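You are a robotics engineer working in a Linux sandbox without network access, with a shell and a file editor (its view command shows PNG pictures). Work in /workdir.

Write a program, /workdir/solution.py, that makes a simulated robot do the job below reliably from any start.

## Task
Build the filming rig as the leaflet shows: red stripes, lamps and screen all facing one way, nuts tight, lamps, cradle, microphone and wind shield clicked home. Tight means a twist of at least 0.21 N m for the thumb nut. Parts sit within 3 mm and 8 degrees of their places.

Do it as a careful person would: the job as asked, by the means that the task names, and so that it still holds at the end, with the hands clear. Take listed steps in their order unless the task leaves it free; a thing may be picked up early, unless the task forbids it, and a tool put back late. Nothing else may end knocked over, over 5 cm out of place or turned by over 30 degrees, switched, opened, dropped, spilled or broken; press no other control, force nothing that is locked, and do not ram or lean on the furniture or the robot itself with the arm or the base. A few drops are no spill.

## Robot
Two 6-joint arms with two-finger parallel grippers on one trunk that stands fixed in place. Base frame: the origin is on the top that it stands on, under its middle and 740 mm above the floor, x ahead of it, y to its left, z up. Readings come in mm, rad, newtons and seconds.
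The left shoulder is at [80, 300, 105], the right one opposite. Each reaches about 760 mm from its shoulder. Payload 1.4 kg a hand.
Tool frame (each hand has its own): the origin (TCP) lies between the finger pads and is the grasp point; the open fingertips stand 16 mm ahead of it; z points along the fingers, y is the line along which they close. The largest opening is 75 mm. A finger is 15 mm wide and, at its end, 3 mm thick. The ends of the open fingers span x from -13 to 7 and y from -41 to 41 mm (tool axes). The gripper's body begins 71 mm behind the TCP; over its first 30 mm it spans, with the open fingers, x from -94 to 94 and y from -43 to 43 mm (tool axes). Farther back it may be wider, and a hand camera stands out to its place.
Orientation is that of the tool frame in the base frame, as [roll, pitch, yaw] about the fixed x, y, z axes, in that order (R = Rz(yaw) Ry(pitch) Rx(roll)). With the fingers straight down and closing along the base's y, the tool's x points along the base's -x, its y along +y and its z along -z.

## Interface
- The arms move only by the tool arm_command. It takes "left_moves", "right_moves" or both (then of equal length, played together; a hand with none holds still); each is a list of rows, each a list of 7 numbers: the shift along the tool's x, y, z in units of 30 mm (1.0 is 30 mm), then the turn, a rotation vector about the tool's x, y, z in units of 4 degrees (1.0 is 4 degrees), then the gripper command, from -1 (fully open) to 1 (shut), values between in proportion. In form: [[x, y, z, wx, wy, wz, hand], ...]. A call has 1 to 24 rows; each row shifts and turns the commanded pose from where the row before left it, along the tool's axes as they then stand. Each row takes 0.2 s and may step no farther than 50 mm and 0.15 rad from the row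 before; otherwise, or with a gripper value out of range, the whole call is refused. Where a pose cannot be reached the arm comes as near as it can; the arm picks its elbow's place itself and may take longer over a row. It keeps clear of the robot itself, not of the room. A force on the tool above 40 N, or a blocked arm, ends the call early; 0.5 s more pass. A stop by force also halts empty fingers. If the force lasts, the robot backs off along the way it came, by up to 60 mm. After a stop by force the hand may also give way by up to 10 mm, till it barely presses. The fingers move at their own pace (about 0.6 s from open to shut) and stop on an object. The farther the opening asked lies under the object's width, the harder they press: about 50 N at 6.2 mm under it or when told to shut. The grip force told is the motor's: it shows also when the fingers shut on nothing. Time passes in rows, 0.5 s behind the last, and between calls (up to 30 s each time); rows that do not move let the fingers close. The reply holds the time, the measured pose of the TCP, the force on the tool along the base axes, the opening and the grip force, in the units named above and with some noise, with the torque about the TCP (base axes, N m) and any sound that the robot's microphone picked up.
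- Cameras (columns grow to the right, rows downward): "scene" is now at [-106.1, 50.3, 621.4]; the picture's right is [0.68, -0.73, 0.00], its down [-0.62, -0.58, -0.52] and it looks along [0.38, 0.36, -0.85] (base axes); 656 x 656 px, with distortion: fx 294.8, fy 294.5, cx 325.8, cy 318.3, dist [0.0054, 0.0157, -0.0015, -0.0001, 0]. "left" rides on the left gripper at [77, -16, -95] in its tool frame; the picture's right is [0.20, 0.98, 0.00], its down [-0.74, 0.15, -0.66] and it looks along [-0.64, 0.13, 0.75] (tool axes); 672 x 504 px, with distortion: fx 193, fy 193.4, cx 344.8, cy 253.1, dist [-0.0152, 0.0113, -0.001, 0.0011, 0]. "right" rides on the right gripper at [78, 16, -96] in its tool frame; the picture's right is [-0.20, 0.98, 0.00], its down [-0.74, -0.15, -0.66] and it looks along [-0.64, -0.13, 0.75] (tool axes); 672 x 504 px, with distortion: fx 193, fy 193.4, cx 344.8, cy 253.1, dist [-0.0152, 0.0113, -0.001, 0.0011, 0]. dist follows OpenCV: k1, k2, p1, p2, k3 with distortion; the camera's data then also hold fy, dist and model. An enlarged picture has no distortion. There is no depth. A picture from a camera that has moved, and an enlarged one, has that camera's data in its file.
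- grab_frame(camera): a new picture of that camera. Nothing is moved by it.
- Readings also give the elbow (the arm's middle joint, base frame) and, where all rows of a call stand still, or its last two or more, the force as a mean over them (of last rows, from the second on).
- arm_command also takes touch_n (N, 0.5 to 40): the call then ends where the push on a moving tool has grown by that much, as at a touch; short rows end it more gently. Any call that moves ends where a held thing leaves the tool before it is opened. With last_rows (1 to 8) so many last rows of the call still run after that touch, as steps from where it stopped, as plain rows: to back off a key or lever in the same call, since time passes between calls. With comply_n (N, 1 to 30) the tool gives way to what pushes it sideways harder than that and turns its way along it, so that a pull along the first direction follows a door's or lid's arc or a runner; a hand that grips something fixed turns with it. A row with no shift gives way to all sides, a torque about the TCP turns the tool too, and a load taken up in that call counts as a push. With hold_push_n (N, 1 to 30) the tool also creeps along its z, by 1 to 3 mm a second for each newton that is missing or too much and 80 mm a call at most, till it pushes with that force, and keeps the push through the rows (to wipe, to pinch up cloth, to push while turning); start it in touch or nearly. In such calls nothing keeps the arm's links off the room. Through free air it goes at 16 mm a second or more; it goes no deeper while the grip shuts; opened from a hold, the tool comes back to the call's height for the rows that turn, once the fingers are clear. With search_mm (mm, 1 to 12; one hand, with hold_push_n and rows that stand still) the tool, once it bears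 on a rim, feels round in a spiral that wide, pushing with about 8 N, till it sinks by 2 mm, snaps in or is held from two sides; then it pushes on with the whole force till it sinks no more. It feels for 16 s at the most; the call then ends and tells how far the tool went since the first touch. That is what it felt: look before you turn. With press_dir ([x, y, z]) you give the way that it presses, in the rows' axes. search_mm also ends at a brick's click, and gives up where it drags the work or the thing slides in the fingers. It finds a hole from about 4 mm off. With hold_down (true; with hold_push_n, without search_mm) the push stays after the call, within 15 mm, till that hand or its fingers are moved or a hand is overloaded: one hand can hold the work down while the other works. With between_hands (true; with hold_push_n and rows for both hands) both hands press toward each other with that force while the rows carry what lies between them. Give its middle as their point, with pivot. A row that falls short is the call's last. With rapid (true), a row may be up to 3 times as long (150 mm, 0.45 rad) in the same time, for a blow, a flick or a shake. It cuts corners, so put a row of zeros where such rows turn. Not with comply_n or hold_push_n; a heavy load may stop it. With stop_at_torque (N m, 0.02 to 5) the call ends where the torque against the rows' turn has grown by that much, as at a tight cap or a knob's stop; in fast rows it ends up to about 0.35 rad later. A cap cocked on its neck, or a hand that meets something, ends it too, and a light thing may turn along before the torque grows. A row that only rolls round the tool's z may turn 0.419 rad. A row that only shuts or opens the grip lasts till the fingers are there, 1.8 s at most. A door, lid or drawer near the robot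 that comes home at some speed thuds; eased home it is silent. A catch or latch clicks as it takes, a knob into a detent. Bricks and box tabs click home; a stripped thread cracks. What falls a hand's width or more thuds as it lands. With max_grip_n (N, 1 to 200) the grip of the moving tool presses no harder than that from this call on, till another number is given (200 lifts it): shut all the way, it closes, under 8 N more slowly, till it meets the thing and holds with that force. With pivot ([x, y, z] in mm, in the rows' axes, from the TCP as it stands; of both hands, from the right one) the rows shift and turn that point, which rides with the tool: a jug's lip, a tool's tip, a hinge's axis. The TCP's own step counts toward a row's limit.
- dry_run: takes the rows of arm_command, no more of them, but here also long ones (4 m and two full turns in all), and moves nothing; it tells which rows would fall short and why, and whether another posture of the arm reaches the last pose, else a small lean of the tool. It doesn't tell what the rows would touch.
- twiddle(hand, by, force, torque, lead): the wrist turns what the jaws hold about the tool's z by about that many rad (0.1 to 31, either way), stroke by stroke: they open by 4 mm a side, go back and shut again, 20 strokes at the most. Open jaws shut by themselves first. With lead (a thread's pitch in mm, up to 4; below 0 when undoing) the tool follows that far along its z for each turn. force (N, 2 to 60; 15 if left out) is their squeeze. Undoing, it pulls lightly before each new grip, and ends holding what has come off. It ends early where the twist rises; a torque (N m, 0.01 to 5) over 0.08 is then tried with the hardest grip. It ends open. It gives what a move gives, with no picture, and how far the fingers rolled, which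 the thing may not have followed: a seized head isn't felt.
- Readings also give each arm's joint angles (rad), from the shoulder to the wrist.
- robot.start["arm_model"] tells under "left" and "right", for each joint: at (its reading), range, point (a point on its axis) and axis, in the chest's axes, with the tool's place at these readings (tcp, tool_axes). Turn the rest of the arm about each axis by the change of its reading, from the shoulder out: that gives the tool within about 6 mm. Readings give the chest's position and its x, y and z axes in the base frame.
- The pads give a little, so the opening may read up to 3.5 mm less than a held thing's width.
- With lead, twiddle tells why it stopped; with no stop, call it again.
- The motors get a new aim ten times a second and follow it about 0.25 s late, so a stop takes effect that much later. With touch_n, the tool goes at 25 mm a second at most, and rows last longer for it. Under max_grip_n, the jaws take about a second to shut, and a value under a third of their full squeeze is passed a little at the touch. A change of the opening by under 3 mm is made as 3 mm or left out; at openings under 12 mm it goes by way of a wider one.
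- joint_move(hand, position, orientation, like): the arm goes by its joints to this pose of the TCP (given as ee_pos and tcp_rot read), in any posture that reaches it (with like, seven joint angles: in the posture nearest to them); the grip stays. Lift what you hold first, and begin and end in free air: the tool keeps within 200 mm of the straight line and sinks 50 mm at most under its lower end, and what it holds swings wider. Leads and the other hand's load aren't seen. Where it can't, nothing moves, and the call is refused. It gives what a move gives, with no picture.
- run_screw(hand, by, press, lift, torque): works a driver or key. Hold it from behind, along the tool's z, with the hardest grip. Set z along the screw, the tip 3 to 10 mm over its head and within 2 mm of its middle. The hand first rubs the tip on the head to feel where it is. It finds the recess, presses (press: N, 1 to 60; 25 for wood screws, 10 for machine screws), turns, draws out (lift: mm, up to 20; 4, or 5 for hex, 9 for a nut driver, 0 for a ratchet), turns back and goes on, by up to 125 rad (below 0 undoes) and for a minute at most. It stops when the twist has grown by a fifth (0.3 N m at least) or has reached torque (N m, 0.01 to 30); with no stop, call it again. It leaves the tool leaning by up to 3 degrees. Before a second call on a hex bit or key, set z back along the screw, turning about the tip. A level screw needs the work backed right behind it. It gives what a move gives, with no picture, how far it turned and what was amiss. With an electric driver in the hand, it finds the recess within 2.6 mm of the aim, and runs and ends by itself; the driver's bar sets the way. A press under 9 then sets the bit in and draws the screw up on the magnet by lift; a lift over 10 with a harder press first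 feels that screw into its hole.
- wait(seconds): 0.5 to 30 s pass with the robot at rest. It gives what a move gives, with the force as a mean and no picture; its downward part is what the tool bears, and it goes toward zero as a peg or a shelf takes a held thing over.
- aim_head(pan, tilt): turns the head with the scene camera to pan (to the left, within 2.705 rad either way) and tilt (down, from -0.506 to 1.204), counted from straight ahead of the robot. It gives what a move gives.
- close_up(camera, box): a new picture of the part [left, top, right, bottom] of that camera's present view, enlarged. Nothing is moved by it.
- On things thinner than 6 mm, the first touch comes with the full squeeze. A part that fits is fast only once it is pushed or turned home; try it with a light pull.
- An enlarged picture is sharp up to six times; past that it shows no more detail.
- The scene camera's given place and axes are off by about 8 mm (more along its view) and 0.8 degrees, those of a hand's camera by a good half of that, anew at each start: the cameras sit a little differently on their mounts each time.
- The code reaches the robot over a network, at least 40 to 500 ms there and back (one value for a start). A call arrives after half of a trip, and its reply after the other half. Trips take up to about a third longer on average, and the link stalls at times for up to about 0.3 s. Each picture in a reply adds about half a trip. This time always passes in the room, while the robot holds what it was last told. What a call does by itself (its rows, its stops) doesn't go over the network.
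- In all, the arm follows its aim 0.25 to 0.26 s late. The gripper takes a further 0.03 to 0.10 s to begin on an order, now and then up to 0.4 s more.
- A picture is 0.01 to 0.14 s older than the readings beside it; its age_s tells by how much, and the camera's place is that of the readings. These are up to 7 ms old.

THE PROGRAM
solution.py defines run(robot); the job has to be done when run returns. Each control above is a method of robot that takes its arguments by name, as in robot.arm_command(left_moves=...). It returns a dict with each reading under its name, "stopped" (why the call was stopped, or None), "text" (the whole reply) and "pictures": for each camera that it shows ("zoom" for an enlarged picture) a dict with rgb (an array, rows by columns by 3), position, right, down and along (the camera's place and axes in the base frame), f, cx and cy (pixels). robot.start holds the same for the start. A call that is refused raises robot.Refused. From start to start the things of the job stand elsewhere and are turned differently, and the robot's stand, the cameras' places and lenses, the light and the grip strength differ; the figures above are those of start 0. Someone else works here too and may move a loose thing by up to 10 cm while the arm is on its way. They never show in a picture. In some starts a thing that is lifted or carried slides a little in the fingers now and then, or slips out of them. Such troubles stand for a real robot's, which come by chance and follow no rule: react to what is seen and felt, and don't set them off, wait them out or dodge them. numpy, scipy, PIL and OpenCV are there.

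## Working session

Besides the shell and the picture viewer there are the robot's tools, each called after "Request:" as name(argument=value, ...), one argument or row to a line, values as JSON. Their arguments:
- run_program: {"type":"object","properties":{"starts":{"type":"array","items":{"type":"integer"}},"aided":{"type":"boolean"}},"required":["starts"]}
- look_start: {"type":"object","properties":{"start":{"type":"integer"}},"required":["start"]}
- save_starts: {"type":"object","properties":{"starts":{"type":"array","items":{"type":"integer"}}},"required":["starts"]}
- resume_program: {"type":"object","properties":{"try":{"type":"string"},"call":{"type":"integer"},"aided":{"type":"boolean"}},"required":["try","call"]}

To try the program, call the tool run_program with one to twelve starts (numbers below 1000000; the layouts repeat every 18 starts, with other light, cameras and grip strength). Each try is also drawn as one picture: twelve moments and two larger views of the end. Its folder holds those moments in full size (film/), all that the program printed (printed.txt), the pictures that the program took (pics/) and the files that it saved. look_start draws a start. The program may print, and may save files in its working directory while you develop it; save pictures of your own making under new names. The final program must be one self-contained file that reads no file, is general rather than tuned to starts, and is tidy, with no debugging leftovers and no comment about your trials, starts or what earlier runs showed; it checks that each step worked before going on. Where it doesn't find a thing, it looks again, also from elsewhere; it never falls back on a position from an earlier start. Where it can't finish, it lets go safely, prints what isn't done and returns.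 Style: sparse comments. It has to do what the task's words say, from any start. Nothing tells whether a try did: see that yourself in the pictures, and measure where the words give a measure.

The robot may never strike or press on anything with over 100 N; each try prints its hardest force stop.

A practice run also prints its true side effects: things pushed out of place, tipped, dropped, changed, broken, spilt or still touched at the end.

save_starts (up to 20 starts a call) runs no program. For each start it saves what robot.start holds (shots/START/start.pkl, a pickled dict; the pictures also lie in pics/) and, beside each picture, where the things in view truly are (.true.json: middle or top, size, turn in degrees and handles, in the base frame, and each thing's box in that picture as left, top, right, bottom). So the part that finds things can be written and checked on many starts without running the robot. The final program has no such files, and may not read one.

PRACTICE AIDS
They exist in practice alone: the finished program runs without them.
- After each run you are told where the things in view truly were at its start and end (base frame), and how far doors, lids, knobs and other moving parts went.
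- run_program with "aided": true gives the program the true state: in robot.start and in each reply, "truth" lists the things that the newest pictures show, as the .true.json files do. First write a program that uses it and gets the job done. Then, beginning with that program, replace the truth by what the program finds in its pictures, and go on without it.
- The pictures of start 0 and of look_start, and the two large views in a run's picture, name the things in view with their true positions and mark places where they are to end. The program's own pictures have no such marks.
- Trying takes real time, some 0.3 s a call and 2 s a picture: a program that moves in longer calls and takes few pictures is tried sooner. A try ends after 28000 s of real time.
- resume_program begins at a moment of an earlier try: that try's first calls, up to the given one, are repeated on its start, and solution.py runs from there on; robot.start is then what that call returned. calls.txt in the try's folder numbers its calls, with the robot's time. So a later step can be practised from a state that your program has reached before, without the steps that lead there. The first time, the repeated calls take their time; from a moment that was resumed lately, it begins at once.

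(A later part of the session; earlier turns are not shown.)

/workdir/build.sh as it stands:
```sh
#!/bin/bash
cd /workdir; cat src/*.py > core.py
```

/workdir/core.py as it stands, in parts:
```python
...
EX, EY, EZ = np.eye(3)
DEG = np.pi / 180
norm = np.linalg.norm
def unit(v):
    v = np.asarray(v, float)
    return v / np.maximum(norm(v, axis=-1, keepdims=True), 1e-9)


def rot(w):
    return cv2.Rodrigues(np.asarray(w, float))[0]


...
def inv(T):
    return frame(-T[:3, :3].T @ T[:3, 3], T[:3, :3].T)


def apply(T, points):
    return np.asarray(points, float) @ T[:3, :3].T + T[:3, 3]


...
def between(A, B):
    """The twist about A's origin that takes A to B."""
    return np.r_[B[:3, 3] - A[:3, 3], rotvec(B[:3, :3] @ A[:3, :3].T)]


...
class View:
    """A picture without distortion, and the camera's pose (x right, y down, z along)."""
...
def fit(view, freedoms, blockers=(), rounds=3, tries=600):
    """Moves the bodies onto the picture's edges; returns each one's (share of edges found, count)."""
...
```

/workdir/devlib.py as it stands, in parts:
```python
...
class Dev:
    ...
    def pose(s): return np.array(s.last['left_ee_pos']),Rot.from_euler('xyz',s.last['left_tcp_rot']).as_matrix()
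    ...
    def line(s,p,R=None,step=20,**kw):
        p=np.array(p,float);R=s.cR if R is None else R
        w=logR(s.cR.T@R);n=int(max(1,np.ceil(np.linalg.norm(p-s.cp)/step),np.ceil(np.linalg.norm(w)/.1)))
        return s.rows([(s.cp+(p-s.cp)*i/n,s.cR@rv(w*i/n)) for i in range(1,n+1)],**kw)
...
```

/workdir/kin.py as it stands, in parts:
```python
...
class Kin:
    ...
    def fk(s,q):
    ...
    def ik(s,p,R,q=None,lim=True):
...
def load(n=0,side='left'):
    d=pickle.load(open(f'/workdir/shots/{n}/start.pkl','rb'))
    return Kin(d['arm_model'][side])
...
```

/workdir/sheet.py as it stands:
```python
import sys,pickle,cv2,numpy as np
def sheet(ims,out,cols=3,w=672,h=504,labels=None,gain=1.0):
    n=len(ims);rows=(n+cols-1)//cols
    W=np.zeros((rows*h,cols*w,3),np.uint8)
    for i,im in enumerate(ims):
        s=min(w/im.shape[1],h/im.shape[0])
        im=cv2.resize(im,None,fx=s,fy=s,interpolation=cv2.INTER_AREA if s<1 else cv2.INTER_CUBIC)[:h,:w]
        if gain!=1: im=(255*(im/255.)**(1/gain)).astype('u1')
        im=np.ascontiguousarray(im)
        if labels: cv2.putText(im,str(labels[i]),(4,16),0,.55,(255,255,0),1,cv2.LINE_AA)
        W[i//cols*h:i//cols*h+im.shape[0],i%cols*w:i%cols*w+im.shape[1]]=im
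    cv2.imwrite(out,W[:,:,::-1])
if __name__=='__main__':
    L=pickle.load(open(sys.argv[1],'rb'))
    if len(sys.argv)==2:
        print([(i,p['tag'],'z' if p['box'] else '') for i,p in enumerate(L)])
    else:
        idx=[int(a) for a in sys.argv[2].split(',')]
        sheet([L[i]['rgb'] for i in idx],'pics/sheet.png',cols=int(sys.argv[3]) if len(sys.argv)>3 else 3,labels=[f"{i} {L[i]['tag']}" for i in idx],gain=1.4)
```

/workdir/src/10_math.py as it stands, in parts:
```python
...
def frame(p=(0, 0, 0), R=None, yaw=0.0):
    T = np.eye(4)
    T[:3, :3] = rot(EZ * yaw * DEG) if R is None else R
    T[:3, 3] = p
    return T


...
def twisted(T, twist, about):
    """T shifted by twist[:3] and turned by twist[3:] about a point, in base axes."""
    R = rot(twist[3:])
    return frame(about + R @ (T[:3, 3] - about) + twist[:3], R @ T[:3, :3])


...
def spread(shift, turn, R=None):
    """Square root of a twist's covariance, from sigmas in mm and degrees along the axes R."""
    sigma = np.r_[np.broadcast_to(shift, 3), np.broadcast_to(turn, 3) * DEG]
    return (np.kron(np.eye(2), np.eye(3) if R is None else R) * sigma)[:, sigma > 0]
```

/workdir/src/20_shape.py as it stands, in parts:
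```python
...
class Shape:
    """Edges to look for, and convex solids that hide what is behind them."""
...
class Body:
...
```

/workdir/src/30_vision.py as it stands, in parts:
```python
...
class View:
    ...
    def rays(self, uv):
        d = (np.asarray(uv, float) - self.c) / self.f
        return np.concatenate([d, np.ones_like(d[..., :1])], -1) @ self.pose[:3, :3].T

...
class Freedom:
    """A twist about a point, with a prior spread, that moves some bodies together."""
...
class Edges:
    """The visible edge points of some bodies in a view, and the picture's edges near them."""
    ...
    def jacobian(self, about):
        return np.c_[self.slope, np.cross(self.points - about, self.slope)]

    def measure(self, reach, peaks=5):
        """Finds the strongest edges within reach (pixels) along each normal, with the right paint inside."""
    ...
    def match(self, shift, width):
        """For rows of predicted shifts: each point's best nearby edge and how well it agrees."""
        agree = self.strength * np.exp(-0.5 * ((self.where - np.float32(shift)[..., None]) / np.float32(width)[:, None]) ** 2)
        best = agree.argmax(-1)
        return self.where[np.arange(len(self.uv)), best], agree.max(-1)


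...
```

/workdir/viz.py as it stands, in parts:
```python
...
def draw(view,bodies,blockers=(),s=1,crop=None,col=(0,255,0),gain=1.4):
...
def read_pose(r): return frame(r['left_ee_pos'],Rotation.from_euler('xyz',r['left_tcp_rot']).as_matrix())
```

View /workdir/pics/sheet.png

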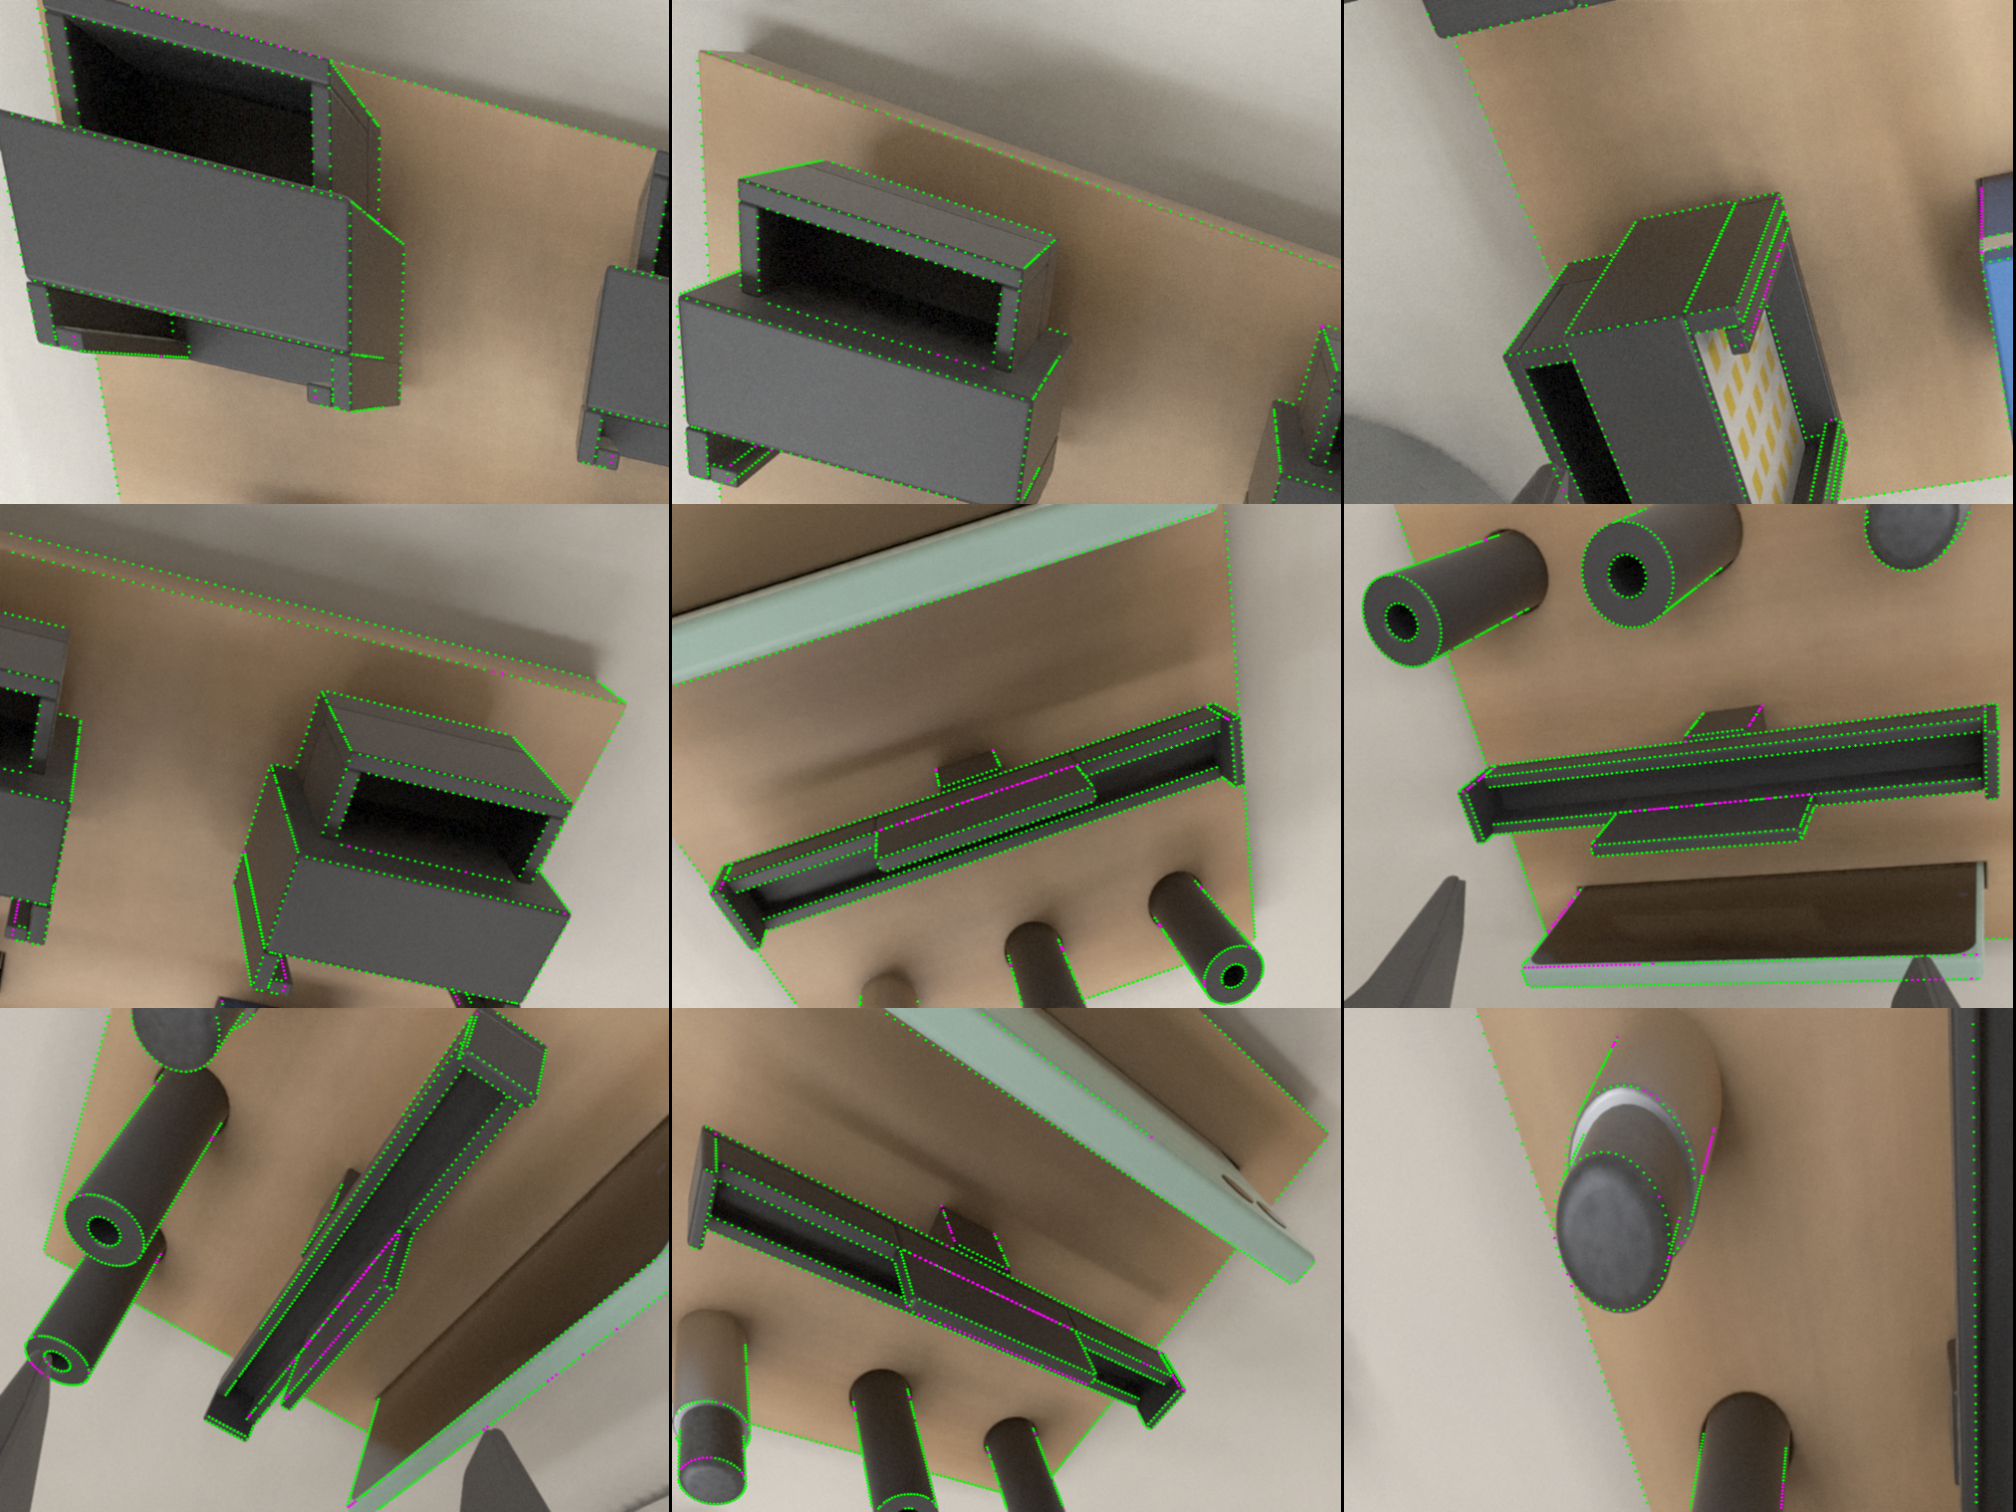

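```bash
cd /workdir
cat > t5.py <<'E'
from viz import *
from kin import load
P,S=pickle.load(open('bundle.pkl','rb'))
for run,W,st in S:
    n=int(run.split('start')[1]);K=load(n)
    d0=pickle.load(open(f'shots/{n}/start.pkl','rb')); M=inv(read_pose(d0))@View(d0['pictures']['left']).pose
    L=pickle.load(open(f'runs/{run}/log.pkl','rb'))
    D=[];prev=None
    for vs in st:
        i,cam=vs[0];p=L[i];T=View(p).pose@inv(M);q=K.ik(T[:3,3],T[:3,:3],np.array(p['read']['left_joint angles'])[[0,1,3,4,5,6]])[0]
        D.append((i,q,T,cam@inv(M),np.sign(q-prev) if prev is not None else q*0));prev=q
    def feats(q,T,sg):
        _,_,J,Pp=K.fk(q);A=J[3:].T;c=T[:3,3];R=T[:3,:3]
        pts=[(Pp[1]/2+Pp[2]/2,1.3,1),(Pp[2]/2+Pp[3]/2,1.0,2),(Pp[4],.45,3),(Pp[5],.4,4),(apply(T,[-40,0,-110]),.6,5)]
        tau=np.array([sum(A[j]@np.cross(x-Pp[j],[0,0,-9.81e-3*m]) for x,m,k in pts if k>=j) for j in range(6)])
        tw=lambda w,o:np.r_[np.cross(w,c-o),w]
        sh=lambda v:np.r_[v,0,0,0]
        cam=apply(T,M[:3,3])
        F=dict(off=(J*DEG,3),mt=(np.array([sh(v) for v in R.T]).T,4),mr=(np.array([tw(v*DEG,cam) for v in R.T]).T,.4),
          bt=(np.array([sh(v) for v in np.eye(3)]).T,6),br=(np.array([tw(v*DEG,np.array([60,300,0])) for v in np.eye(3)[:2]]).T,1),
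          sag=(J*tau*DEG,np.array([.01,.2,.2,1,1,.01])),gain=(J*(q-[0,.2,1.4,1.3,1.57,0])*DEG,1),lash=(J*sg*DEG,.3),
          link=(np.array([sh(unit(v)) for v in (Pp[2]-Pp[1],Pp[3]-Pp[2],A[1],np.cross(A[1],EZ),Pp[4]-Pp[3],A[5])]).T,2),
          skew=(np.array([tw(unit(v)*DEG,o) for v,o in ((np.cross(A[1],EZ),Pp[1]),(Pp[2]-Pp[1],Pp[2]),(np.cross(A[2],Pp[2]-Pp[1]),Pp[2]),(Pp[3]-Pp[2],Pp[3]),(np.cross(A[3],A[4]),Pp[4]),(np.cross(A[4],A[5]),Pp[5]))]).T,.5))
        return F
    for use in (['off','mt','mr'],['off','mt','mr','bt','br'],['off','mt','mr','bt','br','sag'],['off','mt','mr','bt','br','lash'],['off','mt','mr','bt','br','gain'],['off','mt','mr','bt','br','link'],['off','mt','mr','bt','br','skew'],['off','mt','mr','bt','br','sag','gain','lash','link','skew']):
        A=[];y=[]
        for i,q,T,C,sg in D:
            F=feats(q,T,sg);A.append(np.hstack([F[u][0]*F[u][1] for u in use]));y.append(between(T,C))
        w=np.tile([1/.7]*3+[1/(.2*DEG)]*3,len(D));A=np.vstack(A)*w[:,None];y=np.ravel(y)*w
        for it in range(1):
            H=A.T@A+np.eye(A.shape[1]);x=np.linalg.solve(H,A.T@y);r=(y-A@x)
        ev=r@r+x@x+np.linalg.slogdet(H)[1]
        r=(r/w).reshape(-1,6)*[1,1,1,57,57,57]
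        print(run,use[3:],'ev',round(ev),'rms',r.std(0))
        if len(use) in (5,10):
            o=0
            for u in use: k=F[u][0].shape[1];print('      ',u,x[o:o+k]*F[u][1],end='');o+=k
            print()
    print(np.c_[[d[0] for d in D],r][np.abs(r).max(1)>1.2])
E
python3 t5.py
```

```text
008_start1 [] ev 1474 rms [2.1  4.11 1.86 0.66 0.36 0.13]
008_start1 ['bt', 'br'] ev 158 rms [0.25 0.57 0.44 0.13 0.24 0.12]
       off [-0.43  0.79  0.    2.68 -2.7  -4.6 ]       mt [ 5.71  2.38 -1.94]       mr [-0.04 -0.1   0.01]       bt [12.76  3.08 -6.33]       br [-0.03 -1.26]
008_start1 ['bt', 'br', 'sag'] ev 143 rms [0.24 0.56 0.33 0.09 0.13 0.12]
008_start1 ['bt', 'br', 'lash'] ev 163 rms [0.47 0.37 0.41 0.11 0.16 0.06]
008_start1 ['bt', 'br', 'gain'] ev 163 rms [0.29 0.59 0.35 0.1  0.18 0.1 ]
008_start1 ['bt', 'br', 'link'] ev 161 rms [0.23 0.58 0.36 0.14 0.24 0.12]
008_start1 ['bt', 'br', 'skew'] ev 162 rms [0.25 0.58 0.41 0.14 0.23 0.11]
008_start1 ['bt', 'br', 'sag', 'gain', 'lash', 'link', 'skew'] ev 175 rms [0.28 0.27 0.25 0.09 0.1  0.06]
       off [-0.59  0.32  1.14  1.41 -2.67 -4.43]       mt [5.87 2.42 1.08]       mr [-0.04 -0.15  0.01]       bt [12.41  3.18 -0.13]       br [ 0.05 -1.29]       sag [ 0.    0.03  0.02  0.92 -0.06  0.  ]       gain [-0.01  0.15 -0.19  0.13  0.02  0.03]       lash [-0.11 -0.05 -0.06 -0.02 -0.   -0.04]       link [ 1.33 -0.14 -0.04  0.41  0.36 -0.27]       skew [-0.1  -0.27 -0.07  0.12  0.11 -0.09]
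[]
009_start4 [] ev 4168 rms [2.57 4.91 3.36 0.41 0.31 0.17]
009_start4 ['bt', 'br'] ev 211 rms [0.6  0.58 0.46 0.16 0.14 0.14]
       off [ 0.03  1.07 -0.79 -1.72  0.05 -0.47]       mt [ 5.82 -2.19  1.54]       mr [0.12 0.32 0.04]       bt [-9.6  -0.25 -1.54]       br [ 0.08 -1.06]
009_start4 ['bt', 'br', 'sag'] ev 206 rms [0.58 0.53 0.39 0.13 0.11 0.14]
009_start4 ['bt', 'br', 'lash'] ev 209 rms [0.44 0.43 0.45 0.14 0.14 0.08]
009_start4 ['bt', 'br', 'gain'] ev 211 rms [0.54 0.54 0.39 0.11 0.12 0.11]
009_start4 ['bt', 'br', 'link'] ev 212 rms [0.57 0.53 0.43 0.15 0.14 0.14]
009_start4 ['bt', 'br', 'skew'] ev 218 rms [0.59 0.58 0.47 0.15 0.13 0.13]
009_start4 ['bt', 'br', 'sag', 'gain', 'lash', 'link', 'skew'] ev 229 rms [0.39 0.36 0.35 0.11 0.1  0.07]
       off [-0.1   0.36  0.25 -2.4  -0.34 -0.46]       mt [ 5.65 -2.11  3.72]       mr [0.11 0.32 0.04]       bt [-9.04  0.06  2.36]       br [ 0.12 -1.06]       sag [ 0.    0.04 -0.03  0.51  0.35  0.  ]       gain [ 0.11  0.18 -0.08 -0.24 -0.65 -0.06]       lash [-0.1  -0.01 -0.01 -0.   -0.01 -0.04]       link [ 0.48  0.39 -0.83  0.11  0.05 -0.93]       skew [ 0.04 -0.    0.16  0.13  0.08 -0.04]
[]
```

```bash
cd /workdir; cat > t6.py <<'E'
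from viz import *
L=pickle.load(open('runs/009_start4/log.pkl','rb'))
ims=[]
for i in (1,5):
    v=View(L[i]); print(L[i]['read']['left_finger_gap'])
    im=(255*np.clip(v.rgb*1.3,0,1)**.7).astype('u1')[210:450,170:500]
    im=cv2.resize(im,None,fx=3,fy=3,interpolation=cv2.INTER_CUBIC)
    for x in range(180,500,20): cv2.putText(im,str(x),((x-170)*3-10,10),0,.35,(255,0,0));cv2.line(im,((x-170)*3+1,12),((x-170)*3+1,20),(255,0,0))
    ims.append(im)
cv2.imwrite('pics/sheet.png',np.hstack(ims)[:,:,::-1])
E
python3 t6.py
```

```text
75.0
26.0
```

View /workdir/pics/sheet.png

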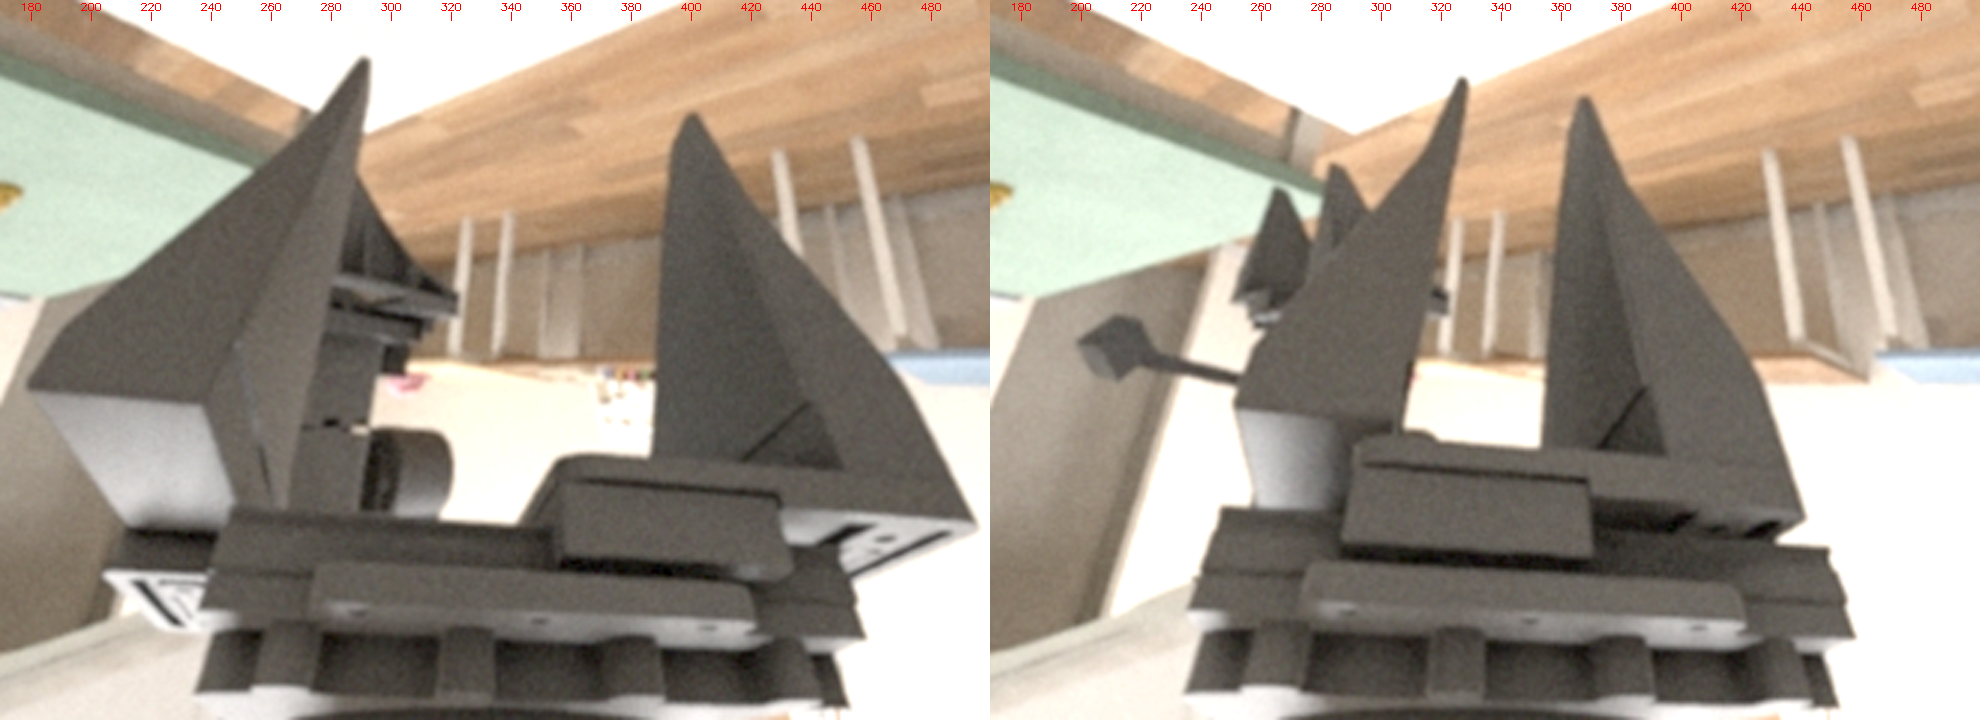

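```bash
cd /workdir; cat > t7.py <<'E'
from viz import *
L=pickle.load(open('runs/009_start4/log.pkl','rb'))
d0=pickle.load(open(f'shots/4/start.pkl','rb')); M=inv(read_pose(d0))@View(d0['pictures']['left']).pose
print(M)
M=frame(M[:3,3]+[5.7,-2.15,2],rot(np.array([.11,.32,.04])*DEG)@M[:3,:3])
v=View(L[1]);v.pose=M
def tri(a,b,side):
    A=np.zeros((3,3));y=np.zeros(3)
    for p,g in((a,75),(b,26)):
        uv=(np.array(p)+.5)/3-.5+[170,210];d=unit(v.rays(uv));o=M[:3,3]-side*g/2*EY
        Q=np.eye(3)-np.outer(d,d);A+=Q;y+=Q@o
    X=np.linalg.solve(A,y); return X,norm(Q@(X-o))
for n,a,b,s in [('Ltip',(364,58),(473,79),-1),('Lkink',(318,118),(434,158),-1),('Lout',(66,325),(262,352),-1),('Lcorner',(28,386),(246,402),-1),('Linner',(201,402),(412,424),-1),('Lroot',(126,528),(268,508),-1),
  ('Rtip',(693,113),(594,97),1),('Rin',(671,148),(580,130),1),('Rkink',(745,205),(635,190),1),('Rout',(905,383),(767,372),1),('Rcorner',(977,522),(813,520),1),('Rline',(810,402),(656,388),1),('slider',(562,478),(371,466),1),('slider2',(780,495),(600,483),1)]:
    print(n,*tri(a,b,s))
# pad-plane intersections
for n,a,s in [('Lfar',(369,92),-1),('Lfar2',(289,505),-1),('Lnear',(240,345),-1),('Lnear2',(201,402),-1),('Rfar',(671,148),1),('Rfar2',(653,455),1),('Rnear',(810,402),1),('Rnear2',(842,468),1)]:
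    uv=(np.array(a)+.5)/3-.5+[170,210];d=v.rays(uv);print(n,M[:3,3]+d*(s*37.5-M[1,3])/d[1])
E
python3 t7.py
```

```text
[[  0.2   -0.74  -0.64  77.94]
 [  0.98   0.15   0.13 -16.32]
 [  0.    -0.66   0.75 -96.26]
 [  0.     0.     0.     1.  ]]
Ltip [ 5.83 -1.73 13.18] 0.2930636778333533
Lkink [ 2.18 -7.   -7.51] 2.256920634675701
Lout [  5.38 -25.22 -54.73] 0.4236558924331954
Lcorner [  6.04 -24.73 -62.25] 0.1860804206875695
Linner [  9.42  -4.27 -64.09] 0.17403702973163
Lroot [-51.61 -27.71 -59.63] 2.2567974541702887
Rtip [ 6.24  0.65 13.16] 0.08001064528965043
Rin [-7.57  1.16 16.42] 0.43528892992089546
Rkink [  2.35   8.38 -11.29] 0.1359998510682155
Rout [  4.74  23.73 -49.55] 0.30324231949538194
Rcorner [  6.82  21.99 -70.01] 0.5678249228485276
Rline [  5.93   3.91 -54.79] 0.11659670974793113
slider [  2.69 -34.44 -66.79] 0.16177184475419693
slider2 [  6.48  -6.03 -68.02] 0.11660041157312319
Lfar [ -1.64 -37.5   11.36]
Lfar2 [-51.34 -37.5  -56.68]
Lnear [ 18.2  -37.5  -61.06]
Lnear2 [ 23.06 -37.5  -69.48]
Rfar [-6.08 37.5  13.94]
Rfar2 [-46.95  37.5  -43.58]
Rnear [ 11.05  37.5  -57.27]
Rnear2 [ 12.52  37.5  -66.27]
```

```bash
cd /workdir; cat > t8.py <<'E'
from viz import *
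L=pickle.load(open('runs/009_start4/log.pkl','rb'))
d0=pickle.load(open(f'shots/4/start.pkl','rb')); M4=inv(read_pose(d0))@View(d0['pictures']['left']).pose
M4t=frame(M4[:3,3]+[5.7,-2.15,2],rot(np.array([.11,.32,.04])*DEG)@M4[:3,:3])
v=View(L[1]);v.pose=M4t
def at(px,axis,val,side):
    uv=(np.array(px)+.5)/3-.5+[170,210];d=v.rays(uv);o=M4t[:3,3]-side*37.5*EY
    return o+d*(val-o[axis])/d[axis]
X=lambda px,s,x=6:at(px,0,x,s)
Y=lambda px,s,y=0:at(px,1,y,s)
# side, a, b, image direction of the inside
lines=[(-1,X((358,62),-1),X((322,113),-1),(1,1)),(-1,X((312,124),-1),X((72,320),-1),(1,1)),(-1,X((64,329),-1),X((32,380),-1),(1,1)),
 (-1,X((34,387),-1),X((195,402),-1),(0,-1)),(-1,Y((368,97),-1,-.5),Y((290,498),-1,-3),(-1,0)),(-1,at((203,408),2,-63,-1),at((232,498),2,-63,-1),(1,0)),
 (1,X((699,120),1),X((742,200),1),(-1,1)),(1,X((750,211),1),X((900,378),1),(-1,1)),(1,X((908,390),1),X((974,516),1),(-1,1)),(1,Y((671,153),1,.5),Y((653,450),1,3),(1,0)),
 (1,Y((688,119),1,.5),Y((673,144),1,.5),(1,1)),(1,X((970,521),1),X((800,511),1),(0,-1))]
V=np.array([[l[1],l[2]] for l in lines]);side=np.array([l[0] for l in lines])
inw=np.array([M4t[:3,:2]@l[3] for l in lines])
def shape(V,gap):
    s=Shape(1.5)
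    for (a,b),k,w in zip(V,side,inw):
        o=k*gap/2*EY;n=unit(M4t[:3,3]-a);s.line(a+o,b+o,w,n,n,'dark')
    return s
groups=[]
for n in range(18):
    d=pickle.load(open(f'shots/{n}/start.pkl','rb'));w=View(d['pictures']['left']);w.pose=inv(read_pose(d))@w.pose;w.gap=d['left_finger_gap'];w.given=w.pose
    vs=[w]
    b=Body('f',shape(V,75),np.eye(4));f=Freedom([b],w.pose[:3,3],spread(4,.3));r=fit(w,[f],rounds=4,tries=1500);w.pose=inv(b.pose)@w.pose
    if n==4:
        for i in range(1,9):
            u=View(L[i]);u.pose=w.pose;u.gap=L[i]['read']['left_finger_gap'];vs.append(u)
    groups.append(vs)
V0=V.copy();nv=V.size
for reach in (1,.8,.6,.5,.4,.3,.3):
    N=nv+6*18;H=np.zeros((N,N));g=np.zeros(N);H[:nv,:nv]=np.eye(nv)/1.5**2;g[:nv]=(V0-V).ravel()/1.5**2;res=[]
    for n,vs in enumerate(groups):
        s=slice(nv+6*n,nv+6*n+6);w=1/np.array([3,3,3,.3*DEG,.3*DEG,.3*DEG])**2;H[s,s]+=np.diag(w);g[s]+=w*between(vs[0].given,vs[0].pose)
        for u in vs:
            for j in range(len(V)):
                sh=Shape(1.);o=side[j]*u.gap/2*EY;a,b=V[j]+o;nn=unit(M4t[:3,3]-a);sh.line(a,b,inw[j],nn,nn,'dark')
                if u.gap<70 and j in (3,5,11) and u.gap<20: continue
                if u.gap<50 and j in (4,5,9,10): continue
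                e=Edges(u,[Body('f',sh,np.eye(4))],[])
                if len(e.uv)<3: continue
                sc=u.f[0]/e.depth;e.measure(2*reach*sc+2);wh,ag=e.match(np.zeros(len(sc)),np.maximum(.8,reach*sc));t=((e.points-a)@(b-a))/norm(b-a)**2
                J=np.zeros((len(t),N));J[:,s]=e.jacobian(u.pose[:3,3]);J[:,6*j:6*j+3]=e.slope*(1-t)[:,None];J[:,6*j+3:6*j+6]=e.slope*t[:,None]
                ww=ag/(.4**2+len(t)*(.1**2+(.05*sc)**2));H+=J.T@(J*ww[:,None]);g+=J.T@(ww*wh);res.append((j,np.mean(ag>.3),np.sqrt((ag*wh**2).sum()/(ag.sum()+1e-9))))
    x=np.linalg.solve(H,g);V=V+x[:nv].reshape(V.shape)
    for n,vs in enumerate(groups):
        for u in vs: u.pose=twisted(u.pose,-x[nv+6*n:nv+6*n+6],u.pose[:3,3])
res=np.array(res)
for j in range(len(V)): print(j,side[j],V[j].ravel(),inw[j],res[res[:,0]==j,1:].mean(0))
E_=np.array([between(vs[0].given,vs[0].pose)*[1,1,1,57.3,57.3,57.3] for vs in groups]);print(E_[[0,1,3,4]],'\nmean',E_.mean(0),'sd',E_.std(0))
pickle.dump((V,side,inw),open('fing.pkl','wb'))
sheet([draw(u,[Body('f',shape(V,u.gap),np.eye(4))],s=2,crop=(160,200,500,420)) for u in (groups[0][0],groups[7][0],groups[11][0])]+[draw(u,[Body('f',shape(V,u.gap),np.eye(4))]) for u in groups[4][2::3]],'pics/sheet.png',h=440)
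E
python3 t8.py
```

```text
0 -1 [ 6.24 -2.42 11.56  6.21 -5.68 -6.8 ] [-0.54  1.13 -0.65] [0.96 0.28]
1 -1 [  6.63  -5.41 -10.84   5.23 -24.37 -53.93] [-0.54  1.13 -0.65] [0.96 0.36]
2 -1 [  4.82 -24.94 -55.19   5.56 -24.44 -61.73] [-0.54  1.13 -0.65] [0.92 0.35]
3 -1 [  6.07 -24.03 -62.92   5.78  -6.03 -62.74] [ 0.74 -0.15  0.65] [0.99 0.25]
4 -1 [ -3.81   0.94  12.25 -68.63  -2.99 -52.41] [-0.2  -0.98 -0.  ] [0.96 0.35]
5 -1 [  5.56  -5.12 -62.35 -27.12  -5.14 -62.27] [0.2  0.98 0.  ] [0.98 0.17]
6 1 [  6.82   1.33  11.16   6.88   5.85 -13.41] [-0.94 -0.82 -0.66] [0.97 0.27]
7 1 [  7.19   6.49 -16.2    7.13  20.81 -49.71] [-0.94 -0.82 -0.66] [1.  0.3]
8 1 [  5.85  22.39 -51.07   6.03  22.24 -68.43] [-0.94 -0.82 -0.66] [0.96 0.33]
9 1 [ -7.63  -0.36  13.77 -53.76   2.03 -39.75] [0.2  0.98 0.  ] [0.99 0.27]
10 1 [ 3.94 -0.06 14.89 -5.44  0.28 15.58] [-0.54  1.13 -0.65] [1.   0.14]
11 1 [  5.28  21.89 -68.73   5.81  -3.49 -69.04] [ 0.74 -0.15  0.65] [0.94 0.21]
[[  5.16  -4.35 -10.52   0.07  -0.47  -0.1 ]
 [  5.49   1.92   0.18   0.17  -0.12  -0.34]
 [ -4.72   0.82   5.08   0.43   0.21  -0.15]
 [  4.55  -2.     2.53   0.17   0.29  -0.07]] 
mean [-1.03  0.26  0.24  0.07 -0.01 -0.03] sd [4.58 2.26 4.61 0.23 0.3  0.22]
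```

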